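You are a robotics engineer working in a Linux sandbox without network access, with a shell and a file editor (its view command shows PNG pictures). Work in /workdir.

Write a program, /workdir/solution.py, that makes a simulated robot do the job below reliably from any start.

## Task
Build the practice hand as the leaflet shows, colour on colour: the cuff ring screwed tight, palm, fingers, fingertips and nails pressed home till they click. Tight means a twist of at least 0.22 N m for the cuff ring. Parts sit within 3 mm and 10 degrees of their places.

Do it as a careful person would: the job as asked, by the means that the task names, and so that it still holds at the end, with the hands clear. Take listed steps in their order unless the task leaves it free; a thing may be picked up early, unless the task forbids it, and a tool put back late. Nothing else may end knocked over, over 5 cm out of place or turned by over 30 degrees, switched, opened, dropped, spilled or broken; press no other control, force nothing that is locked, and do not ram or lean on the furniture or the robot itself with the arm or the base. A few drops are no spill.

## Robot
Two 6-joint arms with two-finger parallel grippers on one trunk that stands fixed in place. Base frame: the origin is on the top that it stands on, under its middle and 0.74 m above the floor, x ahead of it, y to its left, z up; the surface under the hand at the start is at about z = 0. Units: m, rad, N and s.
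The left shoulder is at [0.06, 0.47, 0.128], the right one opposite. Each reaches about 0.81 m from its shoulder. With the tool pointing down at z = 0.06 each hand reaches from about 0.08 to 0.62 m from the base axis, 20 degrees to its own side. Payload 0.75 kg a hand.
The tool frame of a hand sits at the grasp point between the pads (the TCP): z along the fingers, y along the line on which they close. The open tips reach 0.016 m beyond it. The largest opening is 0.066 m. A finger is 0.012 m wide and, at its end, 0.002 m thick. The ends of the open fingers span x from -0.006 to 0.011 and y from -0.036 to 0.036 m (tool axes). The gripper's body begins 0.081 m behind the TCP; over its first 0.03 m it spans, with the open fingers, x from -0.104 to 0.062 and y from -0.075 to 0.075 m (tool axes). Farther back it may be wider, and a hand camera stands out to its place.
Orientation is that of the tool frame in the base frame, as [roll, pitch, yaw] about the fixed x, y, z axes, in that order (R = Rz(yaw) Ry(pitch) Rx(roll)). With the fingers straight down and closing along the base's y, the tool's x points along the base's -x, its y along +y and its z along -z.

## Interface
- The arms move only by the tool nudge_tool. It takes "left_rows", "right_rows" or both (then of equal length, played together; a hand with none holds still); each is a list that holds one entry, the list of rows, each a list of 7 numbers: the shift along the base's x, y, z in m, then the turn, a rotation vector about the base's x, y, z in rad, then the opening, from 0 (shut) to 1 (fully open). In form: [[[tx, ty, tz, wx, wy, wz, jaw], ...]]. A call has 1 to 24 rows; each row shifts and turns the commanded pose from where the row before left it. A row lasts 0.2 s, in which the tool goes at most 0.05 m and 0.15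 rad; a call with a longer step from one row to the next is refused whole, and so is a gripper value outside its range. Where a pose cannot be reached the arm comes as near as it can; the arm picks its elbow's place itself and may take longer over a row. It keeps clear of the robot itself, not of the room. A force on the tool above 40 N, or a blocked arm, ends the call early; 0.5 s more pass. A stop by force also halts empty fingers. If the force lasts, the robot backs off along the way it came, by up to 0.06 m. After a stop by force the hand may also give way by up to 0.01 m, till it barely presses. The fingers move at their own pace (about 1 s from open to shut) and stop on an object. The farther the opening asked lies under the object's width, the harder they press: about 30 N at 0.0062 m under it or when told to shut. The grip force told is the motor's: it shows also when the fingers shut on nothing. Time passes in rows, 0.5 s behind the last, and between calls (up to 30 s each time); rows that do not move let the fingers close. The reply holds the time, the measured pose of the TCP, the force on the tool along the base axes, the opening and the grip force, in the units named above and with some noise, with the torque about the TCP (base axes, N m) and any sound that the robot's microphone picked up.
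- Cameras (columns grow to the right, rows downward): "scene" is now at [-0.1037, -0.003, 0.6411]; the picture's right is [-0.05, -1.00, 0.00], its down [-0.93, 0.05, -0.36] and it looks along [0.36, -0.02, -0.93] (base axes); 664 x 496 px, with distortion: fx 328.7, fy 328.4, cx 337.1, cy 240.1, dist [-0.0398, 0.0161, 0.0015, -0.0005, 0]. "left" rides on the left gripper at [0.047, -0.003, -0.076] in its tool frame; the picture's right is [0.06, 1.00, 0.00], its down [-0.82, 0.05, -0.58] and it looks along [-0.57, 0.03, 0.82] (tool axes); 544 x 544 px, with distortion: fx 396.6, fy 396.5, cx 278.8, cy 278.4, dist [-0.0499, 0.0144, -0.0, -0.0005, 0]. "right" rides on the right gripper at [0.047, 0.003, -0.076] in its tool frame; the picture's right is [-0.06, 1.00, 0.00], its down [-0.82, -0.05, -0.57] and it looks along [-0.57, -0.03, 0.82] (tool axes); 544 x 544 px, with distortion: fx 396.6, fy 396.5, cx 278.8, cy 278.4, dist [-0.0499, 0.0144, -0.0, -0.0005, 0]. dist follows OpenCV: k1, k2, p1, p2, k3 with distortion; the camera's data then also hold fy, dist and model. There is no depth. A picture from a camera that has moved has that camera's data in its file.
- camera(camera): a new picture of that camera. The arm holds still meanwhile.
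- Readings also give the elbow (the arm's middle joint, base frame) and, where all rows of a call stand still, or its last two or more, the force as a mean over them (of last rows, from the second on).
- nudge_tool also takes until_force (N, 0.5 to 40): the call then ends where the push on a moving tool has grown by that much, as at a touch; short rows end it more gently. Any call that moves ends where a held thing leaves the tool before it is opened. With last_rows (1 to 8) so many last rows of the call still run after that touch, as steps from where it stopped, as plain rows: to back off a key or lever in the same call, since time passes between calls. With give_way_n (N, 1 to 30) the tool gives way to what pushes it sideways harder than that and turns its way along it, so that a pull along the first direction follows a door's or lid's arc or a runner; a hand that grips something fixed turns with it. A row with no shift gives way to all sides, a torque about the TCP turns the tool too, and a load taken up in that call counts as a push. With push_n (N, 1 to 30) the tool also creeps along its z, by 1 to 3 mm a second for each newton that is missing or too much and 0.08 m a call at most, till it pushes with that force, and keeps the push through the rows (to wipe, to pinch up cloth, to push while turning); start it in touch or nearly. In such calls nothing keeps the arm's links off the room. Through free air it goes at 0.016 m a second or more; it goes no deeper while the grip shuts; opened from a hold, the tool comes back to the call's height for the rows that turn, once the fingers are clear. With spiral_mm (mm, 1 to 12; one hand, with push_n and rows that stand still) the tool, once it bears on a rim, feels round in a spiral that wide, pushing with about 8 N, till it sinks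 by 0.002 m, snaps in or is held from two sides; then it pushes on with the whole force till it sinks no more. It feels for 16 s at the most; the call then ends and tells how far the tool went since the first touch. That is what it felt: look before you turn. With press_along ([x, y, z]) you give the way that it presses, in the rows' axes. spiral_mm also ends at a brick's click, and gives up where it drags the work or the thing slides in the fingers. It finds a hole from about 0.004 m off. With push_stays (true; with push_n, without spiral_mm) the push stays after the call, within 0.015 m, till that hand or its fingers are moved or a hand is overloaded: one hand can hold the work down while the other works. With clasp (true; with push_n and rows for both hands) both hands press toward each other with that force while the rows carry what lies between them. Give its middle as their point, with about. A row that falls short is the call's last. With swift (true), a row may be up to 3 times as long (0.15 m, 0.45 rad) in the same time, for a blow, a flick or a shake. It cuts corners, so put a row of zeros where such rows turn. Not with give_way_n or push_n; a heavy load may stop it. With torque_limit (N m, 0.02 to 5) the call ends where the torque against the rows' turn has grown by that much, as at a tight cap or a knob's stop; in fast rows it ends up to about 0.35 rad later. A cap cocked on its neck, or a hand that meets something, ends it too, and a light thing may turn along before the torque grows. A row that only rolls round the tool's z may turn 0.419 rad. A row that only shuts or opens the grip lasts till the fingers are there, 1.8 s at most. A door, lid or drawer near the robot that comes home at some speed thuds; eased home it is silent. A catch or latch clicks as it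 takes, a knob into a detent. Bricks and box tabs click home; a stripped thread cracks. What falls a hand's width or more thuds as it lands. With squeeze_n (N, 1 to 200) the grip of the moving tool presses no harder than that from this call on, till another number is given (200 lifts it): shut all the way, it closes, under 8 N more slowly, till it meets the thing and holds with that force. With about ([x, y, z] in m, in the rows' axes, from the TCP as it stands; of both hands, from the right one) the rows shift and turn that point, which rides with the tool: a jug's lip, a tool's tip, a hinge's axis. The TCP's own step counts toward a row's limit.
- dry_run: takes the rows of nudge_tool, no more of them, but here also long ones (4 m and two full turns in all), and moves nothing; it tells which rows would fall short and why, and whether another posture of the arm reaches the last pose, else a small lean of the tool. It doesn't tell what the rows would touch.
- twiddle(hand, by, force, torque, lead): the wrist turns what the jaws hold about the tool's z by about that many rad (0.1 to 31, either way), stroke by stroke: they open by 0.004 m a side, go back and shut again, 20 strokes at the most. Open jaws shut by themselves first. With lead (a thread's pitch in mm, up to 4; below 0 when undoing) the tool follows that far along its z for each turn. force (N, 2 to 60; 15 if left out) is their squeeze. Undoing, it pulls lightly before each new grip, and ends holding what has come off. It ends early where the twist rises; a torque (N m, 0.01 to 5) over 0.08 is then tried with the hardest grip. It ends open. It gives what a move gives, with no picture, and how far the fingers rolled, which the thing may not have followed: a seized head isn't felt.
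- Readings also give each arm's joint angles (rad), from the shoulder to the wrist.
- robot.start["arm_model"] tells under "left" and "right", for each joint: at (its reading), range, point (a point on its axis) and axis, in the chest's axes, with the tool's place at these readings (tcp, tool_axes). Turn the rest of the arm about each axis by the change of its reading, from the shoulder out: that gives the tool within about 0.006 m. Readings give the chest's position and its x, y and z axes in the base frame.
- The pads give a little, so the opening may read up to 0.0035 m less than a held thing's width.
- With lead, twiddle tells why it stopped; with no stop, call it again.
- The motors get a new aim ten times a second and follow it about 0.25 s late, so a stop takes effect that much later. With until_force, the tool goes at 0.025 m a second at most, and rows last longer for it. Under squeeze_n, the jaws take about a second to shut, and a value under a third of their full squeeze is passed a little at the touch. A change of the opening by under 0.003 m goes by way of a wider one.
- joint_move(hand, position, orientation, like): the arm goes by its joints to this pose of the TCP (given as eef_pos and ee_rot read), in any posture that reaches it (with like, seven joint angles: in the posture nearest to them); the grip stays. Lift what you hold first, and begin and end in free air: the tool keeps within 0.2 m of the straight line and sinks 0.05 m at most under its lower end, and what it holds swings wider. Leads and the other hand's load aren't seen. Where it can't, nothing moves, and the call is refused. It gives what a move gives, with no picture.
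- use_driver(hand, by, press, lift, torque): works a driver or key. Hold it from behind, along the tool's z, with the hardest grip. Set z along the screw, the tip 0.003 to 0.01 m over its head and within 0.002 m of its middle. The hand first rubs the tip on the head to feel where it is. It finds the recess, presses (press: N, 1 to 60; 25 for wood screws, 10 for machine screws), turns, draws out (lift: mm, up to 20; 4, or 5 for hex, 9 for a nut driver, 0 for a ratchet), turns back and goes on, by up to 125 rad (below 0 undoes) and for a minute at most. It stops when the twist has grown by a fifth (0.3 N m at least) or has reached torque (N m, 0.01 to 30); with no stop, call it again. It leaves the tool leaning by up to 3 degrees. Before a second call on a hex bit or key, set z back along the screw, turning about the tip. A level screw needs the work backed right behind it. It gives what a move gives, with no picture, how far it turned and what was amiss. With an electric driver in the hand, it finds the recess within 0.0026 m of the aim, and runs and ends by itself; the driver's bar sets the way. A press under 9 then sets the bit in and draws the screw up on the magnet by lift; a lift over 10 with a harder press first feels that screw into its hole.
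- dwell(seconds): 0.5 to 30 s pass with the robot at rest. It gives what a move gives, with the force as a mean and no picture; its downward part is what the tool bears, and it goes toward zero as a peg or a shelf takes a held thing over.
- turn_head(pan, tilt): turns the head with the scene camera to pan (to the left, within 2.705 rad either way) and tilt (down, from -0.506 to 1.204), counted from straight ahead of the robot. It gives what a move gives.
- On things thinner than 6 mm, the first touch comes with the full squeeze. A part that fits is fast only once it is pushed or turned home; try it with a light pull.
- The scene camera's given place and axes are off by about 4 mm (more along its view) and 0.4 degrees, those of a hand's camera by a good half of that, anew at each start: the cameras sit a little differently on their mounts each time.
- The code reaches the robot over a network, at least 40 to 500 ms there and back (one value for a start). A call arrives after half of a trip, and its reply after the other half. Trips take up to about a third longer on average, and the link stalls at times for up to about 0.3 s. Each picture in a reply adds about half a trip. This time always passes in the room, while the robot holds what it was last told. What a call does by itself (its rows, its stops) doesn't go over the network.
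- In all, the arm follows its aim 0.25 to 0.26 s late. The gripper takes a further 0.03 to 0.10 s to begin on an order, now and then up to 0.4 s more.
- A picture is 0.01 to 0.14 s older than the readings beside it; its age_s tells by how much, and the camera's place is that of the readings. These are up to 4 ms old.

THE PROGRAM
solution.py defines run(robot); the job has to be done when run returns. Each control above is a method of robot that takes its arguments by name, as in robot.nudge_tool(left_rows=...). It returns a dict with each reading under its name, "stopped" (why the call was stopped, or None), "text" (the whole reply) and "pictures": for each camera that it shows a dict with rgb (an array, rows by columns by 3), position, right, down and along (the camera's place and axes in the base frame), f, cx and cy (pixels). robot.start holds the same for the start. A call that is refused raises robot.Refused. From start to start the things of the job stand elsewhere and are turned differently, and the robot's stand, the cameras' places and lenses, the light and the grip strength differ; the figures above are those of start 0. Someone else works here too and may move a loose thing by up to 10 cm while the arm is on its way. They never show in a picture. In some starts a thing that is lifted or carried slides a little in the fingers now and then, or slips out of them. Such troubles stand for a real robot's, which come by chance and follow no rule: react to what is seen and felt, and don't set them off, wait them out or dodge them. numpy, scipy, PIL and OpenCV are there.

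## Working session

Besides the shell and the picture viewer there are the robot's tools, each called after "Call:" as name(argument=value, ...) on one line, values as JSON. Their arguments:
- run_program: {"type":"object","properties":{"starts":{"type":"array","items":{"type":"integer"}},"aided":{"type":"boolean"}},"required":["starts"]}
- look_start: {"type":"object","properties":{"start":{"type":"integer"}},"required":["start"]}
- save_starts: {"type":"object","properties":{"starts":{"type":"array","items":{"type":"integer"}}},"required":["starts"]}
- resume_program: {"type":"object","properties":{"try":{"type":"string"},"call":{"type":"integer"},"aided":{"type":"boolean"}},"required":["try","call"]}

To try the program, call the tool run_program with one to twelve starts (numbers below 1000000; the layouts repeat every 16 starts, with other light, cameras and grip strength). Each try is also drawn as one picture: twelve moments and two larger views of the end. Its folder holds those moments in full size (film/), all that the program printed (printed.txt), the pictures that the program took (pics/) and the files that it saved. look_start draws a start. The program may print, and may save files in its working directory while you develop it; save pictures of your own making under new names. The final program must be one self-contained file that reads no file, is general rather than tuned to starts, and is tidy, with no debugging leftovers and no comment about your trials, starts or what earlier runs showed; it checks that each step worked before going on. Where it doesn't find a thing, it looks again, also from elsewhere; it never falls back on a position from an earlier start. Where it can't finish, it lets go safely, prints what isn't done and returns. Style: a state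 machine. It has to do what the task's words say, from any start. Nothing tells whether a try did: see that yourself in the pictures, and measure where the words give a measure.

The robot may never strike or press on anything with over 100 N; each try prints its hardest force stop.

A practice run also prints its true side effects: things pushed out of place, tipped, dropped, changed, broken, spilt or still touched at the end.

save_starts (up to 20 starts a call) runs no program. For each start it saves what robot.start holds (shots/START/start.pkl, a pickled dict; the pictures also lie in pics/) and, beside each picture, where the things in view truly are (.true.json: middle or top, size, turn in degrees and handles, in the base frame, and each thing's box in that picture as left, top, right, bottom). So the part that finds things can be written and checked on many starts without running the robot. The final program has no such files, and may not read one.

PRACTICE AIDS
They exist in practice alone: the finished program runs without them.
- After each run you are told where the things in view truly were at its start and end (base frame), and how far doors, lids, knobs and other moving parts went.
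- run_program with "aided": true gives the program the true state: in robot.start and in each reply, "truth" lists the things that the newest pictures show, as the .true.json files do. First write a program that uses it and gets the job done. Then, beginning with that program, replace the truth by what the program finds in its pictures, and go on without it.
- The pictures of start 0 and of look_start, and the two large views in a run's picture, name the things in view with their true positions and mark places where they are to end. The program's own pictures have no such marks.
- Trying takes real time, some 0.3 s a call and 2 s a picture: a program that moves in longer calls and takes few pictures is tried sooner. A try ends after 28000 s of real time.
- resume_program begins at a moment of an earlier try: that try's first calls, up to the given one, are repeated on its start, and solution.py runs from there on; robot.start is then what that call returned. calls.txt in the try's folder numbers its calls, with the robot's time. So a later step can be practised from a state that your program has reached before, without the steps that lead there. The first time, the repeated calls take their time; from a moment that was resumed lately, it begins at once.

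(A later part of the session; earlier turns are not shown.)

```bash
cd /workdir; cat src/d_arm.py src/e_world.py
```

```text
# ---------------------------------------------------------------- the arms

UPPER_ARM = np.array([0.05955, 0.0, 0.3])
FOREARM, HAND = 0.3, 0.2
LOWEST = np.array([-3.05, -1.81, 0.04, -3.05, 0.15, -3.05])
HIGHEST = np.array([3.05, 1.22, 3.1, 3.05, 2.199, 3.05])
STIFFNESS = np.array([43.0, 265.0, 227.0, 10.0, 37.0, 10.4])       # N m per rad
SLACK = np.array([0.32, 0.36, 0.48, 0.13, 0.14, 0.26]) * DEG       # what a joint's friction holds back
SAG = np.array([0.0, -0.5, -0.55, 0.0, -0.1, 0.0]) * DEG           # and what the arm's weight does
OPENING = 0.066
DOWN = np.diag([-1.0, 1.0, -1.0])


def links(shoulder, q):
    """The tool's pose, and a point on each joint's axis and that axis."""
    waist = rot_z(q[..., 0])
    upper = waist @ rot_y(q[..., 1])
    fore = upper @ rot_y(q[..., 2]) @ rot_z(q[..., 3])
    tool = fore @ rot_y(q[..., 4]) @ rot_z(q[..., 5])
    elbow = shoulder + upper @ UPPER_ARM
    wrist = elbow + FOREARM * fore[..., 2]
    root = shoulder + 0 * elbow
    return (pose(wrist + HAND * tool[..., 2], tool), np.stack([root, root, elbow, wrist, wrist, wrist], -2),
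            np.stack([waist[..., 2], waist[..., 1], waist[..., 1], fore[..., 2], fore[..., 1], tool[..., 2]], -2))


def jacobian(shoulder, q, point):
    _, points, axes = links(shoulder, q)
    return np.r_[np.cross(axes, point - points).T, axes.T]


def joints_for(shoulder, T):
    """The joint angles for one pose or many; NaN where the arm is too short."""
    R = T[..., :3, :3]
    w = T[..., :3, 3] - HAND * R[..., 2] - shoulder
    waist, out = np.arctan2(w[..., 1], w[..., 0]), np.hypot(w[..., 0], w[..., 1])
    upper, crook = norm(UPPER_ARM), np.arctan2(UPPER_ARM[0], UPPER_ARM[2])
    c = ((w * w).sum(-1) - upper ** 2 - FOREARM ** 2) / (2 * upper * FOREARM)
    bend = np.arccos(np.where(np.abs(c) < 1, c, np.nan))
    lift = np.arctan2(out, w[..., 2]) - np.arctan2(FOREARM * np.sin(bend), upper + FOREARM * np.cos(bend))
    cw, sw, cp, sp = np.cos(waist), np.sin(waist), np.cos(lift + bend), np.sin(lift + bend)
    x, y, z = (np.einsum("...i,...ij->...j", np.stack(axis, -1), R)
               for axis in ((cw * cp, sw * cp, -sp), (-sw, cw, 0 * cw), (cw * sp, sw * sp, cp)))
    return np.stack([waist, lift - crook, bend + crook, np.arctan2(y[..., 2], x[..., 2]),
                     np.arccos(np.clip(z[..., 2], -1, 1)), np.arctan2(z[..., 1], -z[..., 0])], -1)


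def leeway(q):
    """How far the joints are from their limits, a stretched elbow counting as one."""
    return np.nan_to_num(np.minimum(np.minimum(q - LOWEST, HIGHEST - q).min(-1), q[..., 2] - 0.5), nan=-9)


class Belief:
    """The joint covariance of all that is estimated. Each owner holds its own mean and can shift it."""

    def __init__(self):
        self.slots, self.P = {}, np.zeros((0, 0))

    def reset(self, owner, spread):
        if owner not in self.slots:
            self.slots[owner] = slice(len(self.P), len(self.P) + len(spread))
            self.P = np.pad(self.P, (0, len(spread)))
        self.fade(owner, np.zeros(len(spread)), spread)

    def fade(self, owner, keep, spread):
        slot = self.slots[owner]
        self.P[slot] *= keep[:, None]
        self.P[:, slot] *= keep
        self.P[slot, slot] += covariance(spread)

    def loosen(self, owner, spread):
        self.fade(owner, np.ones(len(spread)), spread)

    def spread(self, owner):
        return np.sqrt(np.diag(self.P)[self.slots[owner]])

    def map(self, owners):
        """How the owners' poses follow from the state."""
        G = np.zeros((6 * len(owners), len(self.P)))
        for k, owner in enumerate(owners):
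            G[6 * k:6 * k + 6, self.slots[owner]] = owner.sway()
        return G

    def learn(self, G, prior, step, posterior):
        gain = np.linalg.solve(prior, G @ self.P).T
        self.P -= gain @ (prior - posterior) @ gain.T
        self.P = (self.P + self.P.T) / 2
        change = gain @ step
        for owner, slot in self.slots.items():
            owner.shift(change[slot])


def covariance(spread):
    spread = np.asarray(spread, float)
    return np.diag(spread ** 2) if spread.ndim == 1 else spread


class Arm:
    """One arm. T is the true pose of its jaws: the readings, with the errors learnt so far."""

    PLAY = 0.12 * DEG

    def __init__(self, robot, side, belief):
        self.robot, self.side, self.belief = robot, side, belief
        start = robot.start
        self.shoulder = np.array(start["chest position"]) + start["arm_model"][side]["point"][1]
        self.offsets, self.play, self.flange = np.zeros(6), np.zeros(6), pose([0.0016, 0.0009, 0.001])
        belief.reset(self, np.r_[np.array([1.5, 1, 1, 3.5, 2, 3]) * DEG, [self.PLAY] * 6,
                                 [1.2 * MM] * 3, [0.25 * DEG] * 3])
        self.sag, self.jaw, self.held, self.q, self.aim = SAG.copy(), 1.0, None, None, None
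        self.jaws = Body(None, np.eye(4), self)
        self.take(start)
        self.eye = inv(self.told) @ camera_pose(start["pictures"][side])

    @property
    def place(self):
        return self.T

    def chain(self):
        return [self]

    def shift(self, step):
        self.offsets, self.play = self.offsets + step[:6], self.play + step[6:12]
        self.flange = nudged(self.flange, step[12:])
        self.T = self.pose_at(self.q)

    def sway(self):
        J = jacobian(self.shoulder, self.q + self.offsets, self.T[:3, 3])
        return np.c_[J, J, np.kron(np.eye(2), self.T[:3, :3])]

    def pose_at(self, q):
        return links(self.shoulder, q + self.offsets + self.play)[0] @ self.flange

    def joints_at(self, T):
        """The joint readings at which the jaws truly have this pose."""
        return joints_for(self.shoulder, T @ inv(self.flange)) - self.offsets - self.play

    def take(self, reply):
        self.reply = reply
        self.force = np.array(reply[self.side + "_wrist_force"])
        self.width = reply[self.side + "_grip_width"]
        self.jaws.shape = jaws_shape(self.width)
        turn = Rotation.from_euler("xyz", reply[self.side + "_ee_rot"]).as_matrix()
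        self.is_at(pose(reply[self.side + "_eef_pos"], turn))

    def is_at(self, told):
        self.told = told
        q = joints_for(self.shoulder, told)
        if np.isnan(q).any():
            q = self.q
        if self.q is not None:
            keep = np.exp(-np.abs(q - self.q).max() / 0.15 - 0.01)
            self.play = self.play * keep
            self.belief.fade(self, np.r_[np.ones(6), [keep] * 6, np.ones(6)],
                             np.r_[[0.02 * DEG * (1 - keep)] * 6, [self.PLAY * np.sqrt(1 - keep ** 2)] * 6, np.zeros(6)])
        self.q = q
        self.T = self.pose_at(q)

    def call(self, tool, **arguments):
        self.take(getattr(self.robot, tool)(**arguments))
        return self.reply

    def sync(self):
        """Sets the command to a known pose: the one at which the arm stays where it is."""
        self.aim = self.q + self.sag
        T = links(self.shoulder, self.aim)[0]
        try:
            self.call("joint_move", hand=self.side, position=T[:3, 3].tolist(),
                      orientation=Rotation.from_matrix(T[:3, :3]).as_euler("xyz").tolist(),
                      like=self.reply[self.side + "_joint angles"])
        except self.robot.Refused:
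            pass

    def send(self, rows, **options):
        for k in range(0, len(rows), 24):
            self.call("nudge_tool", **{self.side + "_rows": [np.array(rows[k:k + 24]).tolist()]}, **options)
            if self.reply["stopped"]:
                self.aim = self.q.copy()
                return False
        return True

    def command(self, aims, jaw=None, pace=1.0, rest=0, **options):
        """Takes the command through these joint angles."""
        self.jaw = self.jaw if jaw is None else jaw
        rows = []
        for a, b in zip([self.aim] + list(aims), aims):
            count = 1
            while True:
                poses = links(self.shoulder, np.linspace(a, b, count + 1))[0]
                steps = np.array([gap(B, A) for A, B in zip(poses, poses[1:])])
                over = max(norm(steps[:, :3]).max() / 0.047, norm(steps[:, 3:]).max() / 0.143,
                           np.abs(b - a).max() / count / 0.2) / pace
                if over <= 1:
                    break
                count = int(np.ceil(count * over))
            rows += [np.r_[step, self.jaw] for step in steps]
        self.aim = np.array(aims[-1])
        return self.send(rows + [np.r_[np.zeros(6), self.jaw]] * rest, **options)

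    def follow(self, path, **options):
        """Takes the joints through these readings, with the command ahead of their friction and sag."""
        aims, lag = [], self.aim - self.q
        for last, q in zip([self.q] + list(path), path):
            way = np.clip((q - last) / (0.12 * DEG), -1, 1)
            lag = lag + np.abs(way) * (self.sag + SLACK * np.sign(way) - lag)
            aims.append(q + lag)
        done = self.command(aims, **options)
        if done and np.abs(self.q - q).max() < 1.5 * DEG:
            self.sag = self.sag + 0.3 * (q - self.q) * (np.abs(way) == 1)
        return done

    def line(self, T, pitch=0.02):
        """Joint readings along the straight way to T."""
        step = gap(T, self.T)
        count = int(np.ceil(max(norm(step[:3]) / pitch, norm(step[3:]) / (5 * pitch), 1)))
        return [self.joints_at(nudged(self.T, step * k / count)) for k in range(1, count + 1)]

    def go(self, T, pitch=0.02, **options):
        path = self.line(T, pitch)
        if leeway(np.array(path)).min() < -0.1:
            return False
        return self.follow(path, **options)

    def grip(self, jaw, **options):
        self.jaw = jaw
        return self.send([np.r_[np.zeros(6), jaw]] * 2, **options)

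    def picture(self):
        return View(self.robot.camera(camera=self.side)["pictures"][self.side], self, self.eye)
# ---------------------------------------------------------------- what is where

STANDING = np.array([0.01, 0.01, 0.0002, 0.15 * DEG, 0.15 * DEG, 10 * DEG])
SEATED = np.array([0.00015, 0.00015, 0.0001, 0.15 * DEG, 0.15 * DEG, 0.7 * DEG])
SHAPE_ERROR = np.array([0.00012] * 3 + [0.25 * DEG] * 3)
CAMERA_ERROR = np.array([0.0001] * 3 + [0.05 * DEG] * 3)
GOOD_MATCH = 0.5


@lru_cache(None)
def shape_of(name, covered=()):
    colour, _, kind = name.rpartition(" ")
    if kind == "leaflet":
        return leaflet_shape()
    if kind == "board":
        return board_shape(colour == "nail")
    if colour:
        return dict(finger=finger_shape, tip=tip_shape, nail=nail_shape)[kind](colour, covered)
    return dict(base=base_shape, wrist=wrist_shape, ring=ring_shape, palm=palm_shape)[kind](covered)


def seat_of(name):
    """The part that this one goes on, and its pose there."""
    colour, _, kind = name.rpartition(" ")
    if kind == "wrist":
        return "base", pose([0, 0, DIM["base"][3] * MM])
    if kind == "ring":
        return "base", pose([0, 0, 0.019])
    if kind == "palm":
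        return "wrist", pose([0, 0, DIM["wrist"][8] * MM])
    if kind == "finger":
        x, z, _ = DIM[colour + " stub"]
        return "palm", pose(np.array([x, 0, z]) * MM)
    if kind == "tip":
        x, z = DIM[colour + " finger"][2:]
        return colour + " finger", pose(np.array([x, 0, z]) * MM)
    _, _, z, _, _, y = DIM[colour + " tip"]
    return colour + " tip", pose(np.array([0, -y, z]) * MM)


def slot_of(k):
    """The pose of a nail in one of the board's slots."""
    pitch, row, _, _, top, _ = DIM["nail board"]
    return pose(np.array([(k - 2) * pitch, row, top]) * MM)


class Thing(Body):
    def __init__(self, name, T=None, on=None):
        super().__init__(shape_of(name), T, on)
        self.name = name
        self.colour, _, self.kind = name.rpartition(" ")

    @staticmethod
    def sway():
        return np.eye(6)

    @property
    def middle(self):
        return carry(self.place, self.shape.middle)


class World:
    def __init__(self, robot):
        self.robot, self.belief, self.things, self.strangers = robot, Belief(), {}, []
        self.arms = [Arm(robot, side, self.belief) for side in ("left", "right")]

    def __getitem__(self, name):
        return self.things[name]

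    def grudge(self, thing, arm, T):
        return 0.0

    def put(self, name, T, spread, on=None):
        thing = self.things.setdefault(name, Thing(name))
        thing.T, thing.on = T, on
        self.belief.reset(thing, spread)
        return thing

    def seat(self, thing):
        """The thing now sits in its place and hides the peg there."""
        name, T = seat_of(thing.name)
        self.put(thing.name, T, SEATED, self[name])
        self[name].shape = shape_of(name, tuple(t.name for t in self.things.values() if t.on is self[name]))
        if thing.kind == "nail":
            thing.shape = shape_of(thing.name, ("tab",))

    def move_to(self, thing, on, spread):
        """The thing now rides on another, or on nothing."""
        self.put(thing.name, thing.place if on is None else inv(on.place) @ thing.place, spread, on)

    def find_jaws(self, arm):
        """Measures where the camera sits between the jaws."""
        view = arm.picture()
        fit(view, [arm.jaws], [arm, arm.jaws], covariance([1e-6] * 6 + [0.002] * 3 + [0.004] * 3), (14, 10, 6, 4, 3, 2))
        if arm.jaws.match > 0.3:
            arm.eye = inv(arm.jaws.T) @ arm.eye
        arm.jaws.T, arm.jaws.mute = np.eye(4), True

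    def in_sight(self, view, farthest=0.45):
        seen = []
        for thing in self.things.values():
            x = carry(inv(view.T), thing.middle)
            radius = norm(thing.shape.high - thing.shape.low) / 2
            if np.abs(x[:2]).max() < radius + 0.72 * x[2] + 0.02 and norm(x) < farthest + radius:
                seen.append(thing)
        return seen

    def look(self, arm, subjects=(), view=None):
        """Takes a picture and learns from it. False, with nothing learnt, if a subject does not show."""
        view = view or arm.picture()
        things = self.in_sight(view)
        bodies = things + [arm.jaws]
        loose = [arm] + [t for t in self.things.values() if any(t in thing.chain() for thing in things)]
        G = self.belief.map(loose)
        prior = G @ self.belief.P @ G.T + covariance(np.r_[CAMERA_ERROR, np.tile(SHAPE_ERROR, len(loose) - 1)])
        starts = [thing.T for thing in loose]
        for thing in things:
            thing.mute = any(isinstance(t, Arm) and t is not arm for t in thing.chain())
        self.line_up(view, bodies, loose, prior, [s for s in subjects if s in things] or things)
        step, posterior = fit(view, bodies, loose, prior, (8, 5, 3), starts)
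        for thing in things:
            thing.mute = thing.match < 0.7 * GOOD_MATCH and thing not in subjects
        step, posterior = fit(view, bodies, loose, prior, (2.5, 2), starts)
        for thing, T in zip(loose, starts):
            thing.T = T
        self.view, self.bodies = view, bodies
        if any(s not in things or s.match < GOOD_MATCH or s.seen < 8 for s in subjects):
            return False
        self.belief.learn(G, prior, step, posterior)
        return True

    def doubt(self, thing, other):
        """The things that carry these two, their covariance, and how the one's origin moves against the other."""
        loose = list(dict.fromkeys(thing.chain() + other.chain()))
        G = self.belief.map(loose)
        moved = np.array([[(t in thing.chain()) - (t in other.chain())] for t in loose])
        return G, G @ self.belief.P @ G.T + 1e-12 * np.eye(len(G)), sway_of(loose, thing.place[None, :3, 3], moved)[0]

    def touch(self, thing, other, error, spread):
        """Learns from a touch that the thing is lower against the other than thought, by so much."""
        G, prior, J = self.doubt(thing, other)
        gain = prior @ J[2] / (J[2] @ prior @ J[2] + spread ** 2)
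        self.belief.learn(G, prior, -gain * error, prior - np.outer(gain, J[2] @ prior))

    def line_up(self, view, bodies, loose, prior, subjects):
        """A first, coarse step: each subject that may be far off is slid onto its colours in the picture."""
        starts, step = [thing.T for thing in loose], np.zeros(len(prior))
        for subject in subjects:
            point = subject.middle
            uv = view.project(point)[0]
            by_point = np.array([(view.project(point + 1e-4 * e)[0] - uv) / 1e-4 for e in np.eye(3)]).T
            moved = np.array([[(thing in subject.chain()) - (k == 0)] for k, thing in enumerate(loose)])
            J = by_point @ sway_of(loose, point[None], moved)[0]
            S = J @ prior @ J.T
            doubt = np.sqrt(np.linalg.eigvalsh(S)[-1])
            if doubt < 3.5 or subject.mute:
                continue
            shift, score = slide(view, bodies, [subject], int(min(3 * doubt + 4, 90)))
            if score > 0.35:
                gain = prior @ J.T @ np.linalg.inv(S + 2.0 ** 2 * np.eye(2))
                step, prior = step + gain @ shift, prior - gain @ J @ prior
                for k, thing in enumerate(loose):
                    thing.T = nudged(starts[k], step[6 * k:6 * k + 6])
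```

```bash
cd /workdir; cat src/f_space.py src/g_plan.py
```

```text
# ---------------------------------------------------------------- keeping clear

PLENTY = 0.03           # room beyond this is not measured
WIDE_BERTH = 0.016      # the room kept while travelling
POLE = pose([-0.08, 0, 0.25], rot_y(-19.9 * DEG)), (0.027, 0.027, 0.42)


def packed(x0, x1, y0, y1, z0, z1, radius=16):
    """Balls (middle, radius) that fill a box."""
    axes = [np.linspace(a + 0.8 * radius, b - 0.8 * radius, int(np.ceil((b - a) / (1.7 * radius))))
            for a, b in ((x0, x1), (y0, y1), (z0, z1))]
    middles = np.stack(np.meshgrid(*axes), -1).reshape(-1, 3)
    return np.c_[middles, np.full(len(middles), radius)] * MM


GRIPPER = np.r_[packed(-30, 26, -75, 75, -111, -84), np.array([(52, 0, -83, 12)]) * MM,
                packed(-102, -50, -24, 24, -136, -88), packed(-60, -20, -20, 20, -150, -110, 24),
                np.array([(0, 0, z, 36) for z in (-130, -160, -195)]) * MM]


def shut_jaw():
    table, points = np.array(DIM["jaw"]), []
    for z in (15.6, 10, 4, -3, -10, -19, -29, -40, -52, -66):
        x0, x1, inner, outer = (np.interp(-z, -table[:, 0], column) for column in table.T[1:])
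        points += [(x, y, z) for x in (x0, (x0 + x1) / 2, x1) for y in (inner, outer)]
    return np.array(points) * MM


SHUT_JAW = shut_jaw()


def jaw_points(width):
    """Points all over both jaws, for one opening or many."""
    points = SHUT_JAW + np.asarray(width)[..., None, None] * (0, 0.5, 0)
    return np.concatenate([points, points * (1, -1, 1)], -2)


def limb_balls(joints):
    """Middles and radii of balls along the upper arm and the forearm."""
    shoulder, elbow, wrist = (joints[..., k, None, :] for k in (0, 2, 3))
    up, out = np.array([0.55, 0.75, 1.0])[:, None], np.arange(1, 8)[:, None] / 8
    return (np.concatenate([shoulder + up * (elbow - shoulder), elbow + out * (wrist - elbow)], -2),
            np.array([45, 45, 62, 50, 36, 36, 38, 40, 38, 40]) * MM)


def from_segment(points, a, b):
    t = np.clip(((points - a) * (b - a)).sum(-1) / ((b - a) ** 2).sum(-1), 0, 1)
    return norm(points - a - t[..., None] * (b - a))


def blocks_of(shape, T):
    return [(T @ pose(block[:3]), block[3:6], block[6]) for block in shape.blocks]


def post(x, y, radius, low, high):
    return pose([x, y, (low + high) / 2]), (radius, radius, (high - low) / 2), radius


class Obstacles:
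    """Blocks with rounded upright edges, each given by its pose, half sizes and that radius."""

    def __init__(self, blocks):
        T = np.array([block[0] for block in blocks])
        half, self.radius = np.array([block[1] for block in blocks]), np.array([block[2] for block in blocks])
        self.turn, self.core = T[:, :3, :3], half - self.radius[:, None] * (1, 1, 0)
        self.origin = np.einsum("ki,kij->kj", T[:, :3, 3], self.turn)
        extent = np.einsum("kij,kj->ki", np.abs(self.turn), half)
        self.low, self.high = T[:, :3, 3] - extent, T[:, :3, 3] + extent

    def room(self, points, radii, plenty=PLENTY):
        """For each set of balls, the least gap to a block."""
        reach = np.max(radii) + plenty
        near = (points.min(1)[:, None] - reach < self.high) & (points.max(1)[:, None] + reach > self.low)
        room, pairs = np.full(len(points), plenty), np.argwhere(near.all(-1))
        for start in range(0, len(pairs), 1000):
            n, k = pairs[start:start + 1000].T
            x, y, z = np.moveaxis(np.abs(points[n] @ self.turn[k] - self.origin[k, None]) - self.core[k, None], -1, 0)
            flat = outside(x, y) - self.radius[k, None]
            np.minimum.at(room, n, (outside(flat, z) - radii).min(1))
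        return room

    def hand_room(self, T, widths):
        room = self.room(carry(T, GRIPPER[:, :3]), GRIPPER[:, 3] + 0.004)
        for width in widths:
            room = np.minimum(room, self.room(carry(T, jaw_points(width)), 0.001))
        return room


def outside(a, b):
    return np.sqrt(np.maximum(a, 0) ** 2 + np.maximum(b, 0) ** 2) + np.minimum(np.maximum(a, b), 0)


def furniture(world):
    """The table, the camera's pole and the arms' feet."""
    blocks = [(pose([0.2, 0, -0.1]), (2, 2, 0.1), 0), (*POLE, POLE[1][0]), post(0, 0, 0.052, 0, 0.05)]
    for arm in world.arms:
        x, y, _ = arm.shoulder
        blocks += [post(x, y, 0.108, 0, 0.02), post(x, y, 0.072, 0, 0.165),
                   (pose([x - 0.12, y, 0.035]), (0.09, 0.055, 0.035), 0.01)]
    return blocks


class Space(Obstacles):
    """The room that one arm has, with what it holds, among all but the things left out."""

    def __init__(self, world, arm, leave_out=(), more=(), load=None):
        self.arm, self.load = arm, None
        blocks = furniture(world) + list(more) + world.strangers
        for thing in world.things.values():
            if thing not in leave_out and arm not in thing.chain():
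                blocks += blocks_of(thing.shape, thing.place)
        for other in world.arms:
            if other is not arm:
                middles, radii = limb_balls(links(other.shoulder, other.q)[1])
                balls = np.r_[np.c_[middles, radii], np.c_[carry(other.T, GRIPPER[:, :3]), GRIPPER[:, 3]],
                              [np.r_[carry(other.T, (0, 0, -0.035)), 0.055]]]
                blocks += [post(x, y, r, z - r, z + r) for x, y, z, r in balls]
        super().__init__(blocks)
        if load is not None:
            points = carry(load.T, load.shape.points)
            self.load = points[np.unique(np.round(points / 0.008), axis=0, return_index=True)[1]]

    def room_at(self, q, widths):
        """The room at each of these joint readings, with the jaws open by each of the widths."""
        arm = self.arm
        T, joints, _ = links(arm.shoulder, q + arm.offsets)
        T = T @ arm.flange
        middles, radii = limb_balls(joints)
        room = np.minimum(self.hand_room(T, widths), self.room(middles, radii + 0.004))
        if self.load is not None:
            room = np.minimum(room, self.room(carry(T, self.load), 0.001))
        balls, radii = carry(T, GRIPPER[:-3, :3]), GRIPPER[:-3, 3]
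        shoulder, elbow, wrist = (joints[:, k, None] for k in (0, 2, 3))
        own = np.minimum(from_segment(balls, shoulder, elbow) - 0.045, from_segment(balls, elbow, wrist) - 0.036)
        return np.minimum(room, 3 * (own - radii).min(1))

    def strain(self, poses, widths):
        """How awkward each way is: it leads through the poses in the first axis. Infinite if there is none."""
        shape = poses[0].shape[:-2]
        widths = np.array([np.broadcast_to(width, shape).ravel() for width in widths])
        q = self.arm.joints_at(np.reshape(poses, (len(poses), -1, 4, 4)))
        free = leeway(q).min(0)
        room = np.where((free > 0.02) & (np.ptp(q, axis=0).max(-1) < 1.2), PLENTY, -1)
        for stage in q:
            left = room > 0
            if left.any():
                room[left] = np.minimum(room[left], self.room_at(stage[left], widths[:, left]))
        cost = pinch(room) + 1.5 * np.clip(1 - free / 0.25, 0, 1) ** 2 + 0.4 * np.sin(np.nan_to_num(q[0, :, 3])) ** 2
        return cost.reshape(shape)

    def clear(self, a, b, width, ends=()):
        """Whether the way from a to b keeps a wide berth, or a narrower one near the tight ends."""
        q = np.linspace(a, b, int(sweep(a, b) / 0.014) + 2)
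        needed = np.full(len(q), WIDE_BERTH)
        for end, room in ends:
            needed = np.minimum(needed, room - 0.002 + 0.08 * sweep(q, end))
        return (self.room_at(q, [width]) >= needed).all()

    def route(self, start, goal, width):
        """Joint readings that lead from start to goal round everything, or None."""
        ends = list(zip((start, goal), self.room_at(np.array([start, goal]), [width])))
        if self.clear(start, goal, width, ends):
            return [goal]
        random, nodes = np.random.default_rng(0), []
        for q in (start, goal):
            T = self.arm.pose_at(q)
            nodes += [self.arm.joints_at(shifted(T, far * (share * UP - (1 - share) * T[:3, 2])))
                      for far in (0.03, 0.07, 0.12, 0.2) for share in (0, 0.5, 1)]
            nodes += [np.r_[q[0], lift, elbow, q[3:]] for lift, elbow in ((-0.5, 1.7), (-0.1, 1.2), (-0.8, 1.5))]
        for count in (30, 150):
            nodes = np.array(nodes)
            nodes = nodes[leeway(nodes) > 0]
            a, b = nodes[random.integers(len(nodes), size=(2, count))]
            nodes = np.r_[nodes, a + random.random((count, 6)) * (b - a) + random.normal(size=(count, 6)) * 0.12]
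            nodes = nodes[leeway(nodes) > 0]
            path = self.search(np.r_[[start, goal], nodes[self.room_at(nodes, [width]) > 0.3 * WIDE_BERTH]], width, ends)
            if path:
                return path
        return None

    def search(self, nodes, width, ends):
        """The shortest way from the first node to the second; links are checked only once they are wanted."""
        lengths, checked = sweep(nodes[:, None], nodes) + 0.08, set()
        for _ in range(250):
            before = dijkstra(lengths, indices=1, return_predecessors=True)[1]
            if before[0] < 0:
                break
            path = [0]
            while path[-1] != 1:
                path.append(before[path[-1]])
            for a, b in zip(path, path[1:]):
                if (a, b) not in checked and not self.clear(nodes[a], nodes[b], width, ends):
                    lengths[a, b] = lengths[b, a] = np.inf
                    break
                checked.add((a, b))
            else:
                return list(nodes[path[1:]])
        return None


def pinch(room):
    return np.where(room > 0, 3 * np.clip(1 - room / 0.007, 0, 1) ** 2 + 0.4 * np.clip(1 - room / 0.02, 0, 1), np.inf)


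def sweep(a, b):
    """Roughly how far the hand's farthest point goes between two sets of joint angles."""
    return norm((a - b) * (0.55, 0.55, 0.45, 0.2, 0.22, 0.11))
# ---------------------------------------------------------------- choosing holds, order and places

STEPS = [["wrist"], ["ring"], ["palm"]] + [[f"{colour} {kind}" for colour in COLOURS] for kind in ("finger", "tip", "nail")]
PARTS = [name for step in STEPS for name in step]
ENTRY = dict(wrist=0.012, ring=0.056, palm=0.013, finger=0.009, tip=0.009, nail=0.0065)   # length of the way in
HOVER = 0.011           # the height over the way in from which a part is aimed
PAD_MIDDLE = 0.0024
BEARINGS = np.arange(36) * 10 * DEG
RELAY = 4.0             # the cost of setting a part down and taking it anew

Hold = namedtuple("Hold", "pose width gape steep")
Move = namedtuple("Move", "cost arm hold stance")


def kind_of(name):
    return name.rpartition(" ")[2]


def leaning(bearing, lean):
    """The tool pointing down, then leant toward the bearing; the camera is below it for a lean above 0."""
    return rot_z(bearing) @ rot_y(-lean) @ DOWN


def hold_at(point, turn, depth, across=PAD_MIDDLE):
    return pose(np.asarray(point) - turn @ (across, 0, depth), turn)


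def back_off(T, distance):
    """Away from the work: half up, half back along the fingers."""
    way = UP - T[..., :3, 2]
    return shifted(T, distance * way / norm(way)[..., None])


def grips_of(name):
    """Rows of: grip point, width, depth in the jaws (all mm), bearings allowed, and {lean: cost}."""
    kind, flat, edge, round_ = kind_of(name), (0, 18), (9, 27), range(36)
    upright = {-15: 1.2, 0: 0.4, 12: 0.05, 24: 0, 35: 0.3, 45: 0.9}
    steep = {50: 2.0, 55: 1.8, 60: 1.8, 66: 2.2}
    if kind == "wrist":
        return [((0, 0, 27), 33, 6, flat, {0: 0.1, 12: 0, 24: 0.2, 35: 0.6, **steep}),
                ((0, 0, 27), 40, 6, (7, 8, 9, 10, 11, 25, 26, 27, 28, 29), {12: 2.5, **steep})]
    if kind == "ring":
        return [((0, 0, 9), 57.6, 9.5, round_, {0: 0}), ((0, 0, 10), 57.6, 10, round_, {15: 1, 30: 1.5})]
    if kind == "palm":
        return [((2, 0, 78), 24, 6, flat, {-15: 0.8, 0: 0, 12: 0.05, 24: 0.3, 35: 0.8}),
                ((0, 0, 11), 45, 6, edge, {50: 2.2, 54: 2.0, 58: 1.8, 64: 1.8, 72: 2.2})]
    size = DIM[name]
    if kind == "finger":
        return [((0, 0, 18), 2 * size[0], 8, round_, upright),
                ((0.9 * size[2], 0, size[3] - 7), 2 * size[1], 11, round_, steep)]
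    if kind == "tip":
        return [((0, 0, 17), 2 * size[1], 8, round_, upright), ((0, 0, size[2] - 4), 2 * size[1], 11, round_, steep)]
    return [((0, 1.5 - size[1], 26.5), 3, 8, flat, {-24: 1.6, -12: 0.8, 0: 0.3, 8: 0.1, 16: 0, 24: 0, 32: 0.4}),
            ((0, -1, 9), size[0], 14, edge, {55: 3.0, 62: 3.0, 70: 3.3})]


class Holds:
    """The ways to hold a part: the tool's poses in the part's frame."""

    def __init__(self, name):
        rows = [(point, width, depth, bearings, lean, cost)
                for point, width, depth, bearings, leans in grips_of(name) for lean, cost in leans.items()]
        self.all_round = np.array([hold_at(np.array(point) * MM, leaning(BEARINGS, lean * DEG), depth * MM)
                                   for point, _, depth, _, lean, _ in rows])
        self.row, self.bearing = np.array([(r, b) for r, row in enumerate(rows) for b in row[3]]).T
        self.poses = self.all_round[self.row, self.bearing]
        self.row_width = np.array([row[1] for row in rows]) * MM
        self.width = self.row_width[self.row]
        self.lean, self.cost = np.array([row[4:] for row in rows], float)[self.row].T

    def __getitem__(self, k):
        return Hold(self.poses[k], self.width[k], gape(self.width[k]), self.lean[k] >= 50)


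holds_of = lru_cache(None)(Holds)


def gape(width):
    return np.minimum(width + 0.015, OPENING)


def loosened(width):
    return np.minimum(width + 0.008, OPENING)


def way_to_take(T):
    return [T, back_off(T, 0.025), back_off(T, 0.055), shifted(T, 0.03 * UP)]


def way_to_seat(T, kind):
    above = shifted(T, (ENTRY[kind] + HOVER) * UP)
    return [T, above, back_off(above, 0.02), back_off(T, 0.035)]


@lru_cache(None)
def goal_of(name):
    """A part's place in the base's frame."""
    if name == "base":
        return np.eye(4)
    parent, T = seat_of(name)
    return goal_of(parent) @ T


@lru_cache(None)
def crowding(name, other):
    """The room that each hold on a part leaves to another part of the hand, on the way to its seat."""
    holds = holds_of(name)
    if other == seat_of(name)[0] and kind_of(name) == "nail":
        return np.where(holds.lean < 50, PLENTY, -1)
    blocks = Obstacles(blocks_of(shape_of(other), goal_of(other)))
    return np.min([blocks.hand_room(T, [holds.width, loosened(holds.width)])
                   for T in way_to_seat(goal_of(name) @ holds.poses, kind_of(name))[::3]], 0)


class Planner:
    """Costs are arrays over arms and holds; an infinite one rules a way out."""

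    def __init__(self, world):
        self.world = world

    def taking(self, thing):
        holds, costs = holds_of(thing.name), []
        T = thing.place @ holds.poses
        downward = T[:, 2, 2] < -np.cos(50 * DEG) if tilt_of(thing.place) > 1 else np.ones(len(T), bool)
        for arm in self.world.arms:
            cost = np.full(len(T), np.inf)
            width = holds.width[downward]
            cost[downward] = Space(self.world, arm, [thing]).strain(way_to_take(T[downward]), [width, gape(width)])
            costs.append(cost + holds.cost + self.world.grudge(thing, arm, T))
        return np.array(costs)

    def reaching(self, name, base, spaces, wanted):
        """The cost of bringing a part to its seat, with the wanted holds."""
        holds, kind = holds_of(name), kind_of(name)
        costs, width = np.full((2, len(wanted)), np.inf), holds.width[wanted]
        way = way_to_seat(base @ goal_of(name) @ holds.poses[wanted], kind)
        for cost, space in zip(costs, spaces):
            cost[wanted] = space.strain(way, [width, loosened(width)]) if wanted.any() else np.inf
            if kind == "ring":
                cost[wanted] = cost.min() + 4 * np.isinf(cost[wanted]).mean()
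        return costs

    def seating(self, thing):
        world, holds = self.world, holds_of(thing.name)
        parent = world[seat_of(thing.name)[0]]
        spaces = [Space(world, arm, [thing] + [parent] * (thing.kind == "nail")) for arm in world.arms]
        wanted = holds.lean == 0 if thing.kind == "ring" else crowding(thing.name, parent.name) > 0
        return self.reaching(thing.name, world["base"].place, spaces, wanted)

    def stances(self, thing):
        """Places to set a part down, and the turns that it may have at each."""
        world = self.world
        others = [t for t in world.things.values() if t is not thing]
        if thing.kind == "nail":
            slots = [world["nail board"].place @ slot_of(k) for k in range(5)]
            return ([T for T in slots if all(norm(t.place[:3, 3] - T[:3, 3]) > 0.03 for t in others if t.kind == "nail")],
                    np.arange(36) % 18 == 0)
        grid = np.array([(x, y, 0.012) for x in np.arange(0.05, 0.46, 0.015) for y in np.arange(-0.36, 0.37, 0.015)])
        grid = grid[[cv2.pointPolygonTest(world.table, (x, y), True) > 0.01 for x, y, _ in grid]]
        blocks = furniture(world)[1:] + world.strangers + [b for t in others for b in blocks_of(t.shape, t.place)]
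        room = Obstacles(blocks).room(grid[:, None], norm(thing.shape.points[:, :2]).max(), 0.05)
        spots, merit = [], np.where(room > 0.012, room - 0.03 * np.abs(grid[:, 1]), -1)
        while merit.max() > -1 and len(spots) < 20:
            spots.append(grid[merit.argmax()] * (1, 1, 0))
            merit[norm(grid - spots[-1]) < 0.06] = -1
        return [pose(spot) for spot in spots], np.ones(36, bool)

    def standing(self, thing, spots, turns):
        """The cost of holding the part at each stance, over arms, holds, spots and turns."""
        holds = holds_of(thing.name)
        around = (holds.bearing[:, None] + np.arange(36)) % 36
        wanted = np.zeros(holds.all_round.shape[:2], bool)
        wanted[holds.row[:, None], around[:, turns]] = True
        T = np.array(spots)[:, None] @ holds.all_round[wanted]
        width = holds.row_width[np.nonzero(wanted)[0]]
        costs = np.full((2, len(spots)) + wanted.shape, np.inf)
        for cost, arm in zip(costs, self.world.arms):
            space = Space(self.world, arm, [thing] + [self.world["nail board"]] * (thing.kind == "nail"))
            cost[:, wanted] = space.strain(way_to_take(T)[::2], [gape(width)])
        return np.where(turns, costs[:, :, holds.row[:, None], around], np.inf).transpose(0, 2, 1, 3)

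    def move(self, thing, taking=None, seating=None):
        """The next thing to do with a part: which arm takes it how, and where it sets it down, if it must."""
        holds = holds_of(thing.name)
        taking = self.taking(thing) if taking is None else taking
        seating = self.seating(thing) if seating is None else seating
        onward, relay = seating, np.full(seating.shape + (1, 1), np.inf)
        spots, turns = self.stances(thing) if (taking + seating).min() > RELAY + taking.min() + seating.min() else ([], None)
        if spots:
            standing = self.standing(thing, spots, turns)
            for _ in range(2):
                from_stance = (standing + (holds.cost + onward)[..., None, None]).min((0, 1))
                relay = RELAY + standing + from_stance
                onward = np.minimum(seating, relay.min((2, 3)))
        a, k = np.unravel_index((taking + onward).argmin(), taking.shape)
        stance = None
        if onward[a, k] < seating[a, k]:
            spot, turn = np.unravel_index(relay[a, k].argmin(), relay.shape[2:])
            stance = spots[spot] @ pose(turn=rot_z(BEARINGS[turn]))
        return Move(taking[a, k] + onward[a, k], self.world.arms[a], holds[k], stance)

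    def fetching(self, name):
        """The cost of getting a part into each hold, with a rough price for going by way of the table."""
        if name not in self.world.things:
            return np.tile(holds_of(name).cost, (2, 1))
        taking = self.taking(self.world[name])
        detour = min(taking.min(), 8) + RELAY + (1 if kind_of(name) != "nail" else 30)
        return np.minimum(taking, detour + holds_of(name).cost)

    def order(self, names, base, fetching):
        """The cost and the order of one step's parts, found by taking the hand apart again."""
        step = next(step for step in STEPS if names[0] in step)
        there = ["base"] + PARTS[:PARTS.index(step[0])] + [name for name in step if name not in names]
        spaces = [Space(self.world, arm, [t for t in self.world.things.values() if t.name in PARTS + ["base"]])
                  for arm in self.world.arms]
        rooms = {name: np.min([crowding(name, other) for other in there], 0) for name in names}
        ways = {name: fetching[name] + self.reaching(name, base, spaces, rooms[name] > 0) for name in names}

        def cost(name, before):
            room = np.min([rooms[name]] + [crowding(name, other) for other in before if other != name], 0)
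            return min((ways[name] + pinch(room)).min(), 100)

        left, order, total = list(names), [], 0.0
        while left:
            last = min(left, key=lambda name: cost(name, left) - cost(name, []))
            total += cost(last, left)
            left.remove(last)
            order.insert(0, last)
        return total, order

    def place_for_base(self, steps):
        """Where the base should stand, and how it should be turned, for the steps to come."""
        world = self.world
        now = world["base"].place
        fetching = {name: self.fetching(name) for step in steps for name in step}
        blocks = furniture(world)[1:] + world.strangers + [
            b for t in world.things.values() if world["base"] not in t.chain() for b in blocks_of(t.shape, t.place)]
        shifts = [np.zeros(3)] + [far * level(a) for far in (0.02, 0.038) for a in np.arange(8) * 45 * DEG]
        spots = world.base_home + np.array(shifts)
        room = Obstacles(blocks).room(np.linspace(now[:3, 3], spots, 4, axis=1)[:, 1:] + 0.008 * UP, DIM["base"][0] * MM)
        spots = [now[:3, 3]] + list(spots[room > 0.008])

        @lru_cache(None)
        def cost(spot, turn):
            base = pose(spots[spot], rot_z(turn * DEG) @ now[:3, :3])
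            effort = 0.7 * (spot > 0 or turn != 0) + abs(wrap(turn * DEG)) / 4
            return effort + sum(self.order(step, base, fetching)[0] for step in steps)

        best = []
        for turn in sorted(range(0, 360, 20), key=lambda turn: cost(0, turn))[:2]:
            spot = min(range(len(spots)), key=lambda spot: cost(spot, turn))
            best += [(cost(spot, (turn + more) % 360), spot, turn + more) for more in (-20, -10, 0, 10, 20)]
        total, spot, turn = min(best)
        return total, pose(spots[spot], rot_z(turn * DEG) @ now[:3, :3])
```

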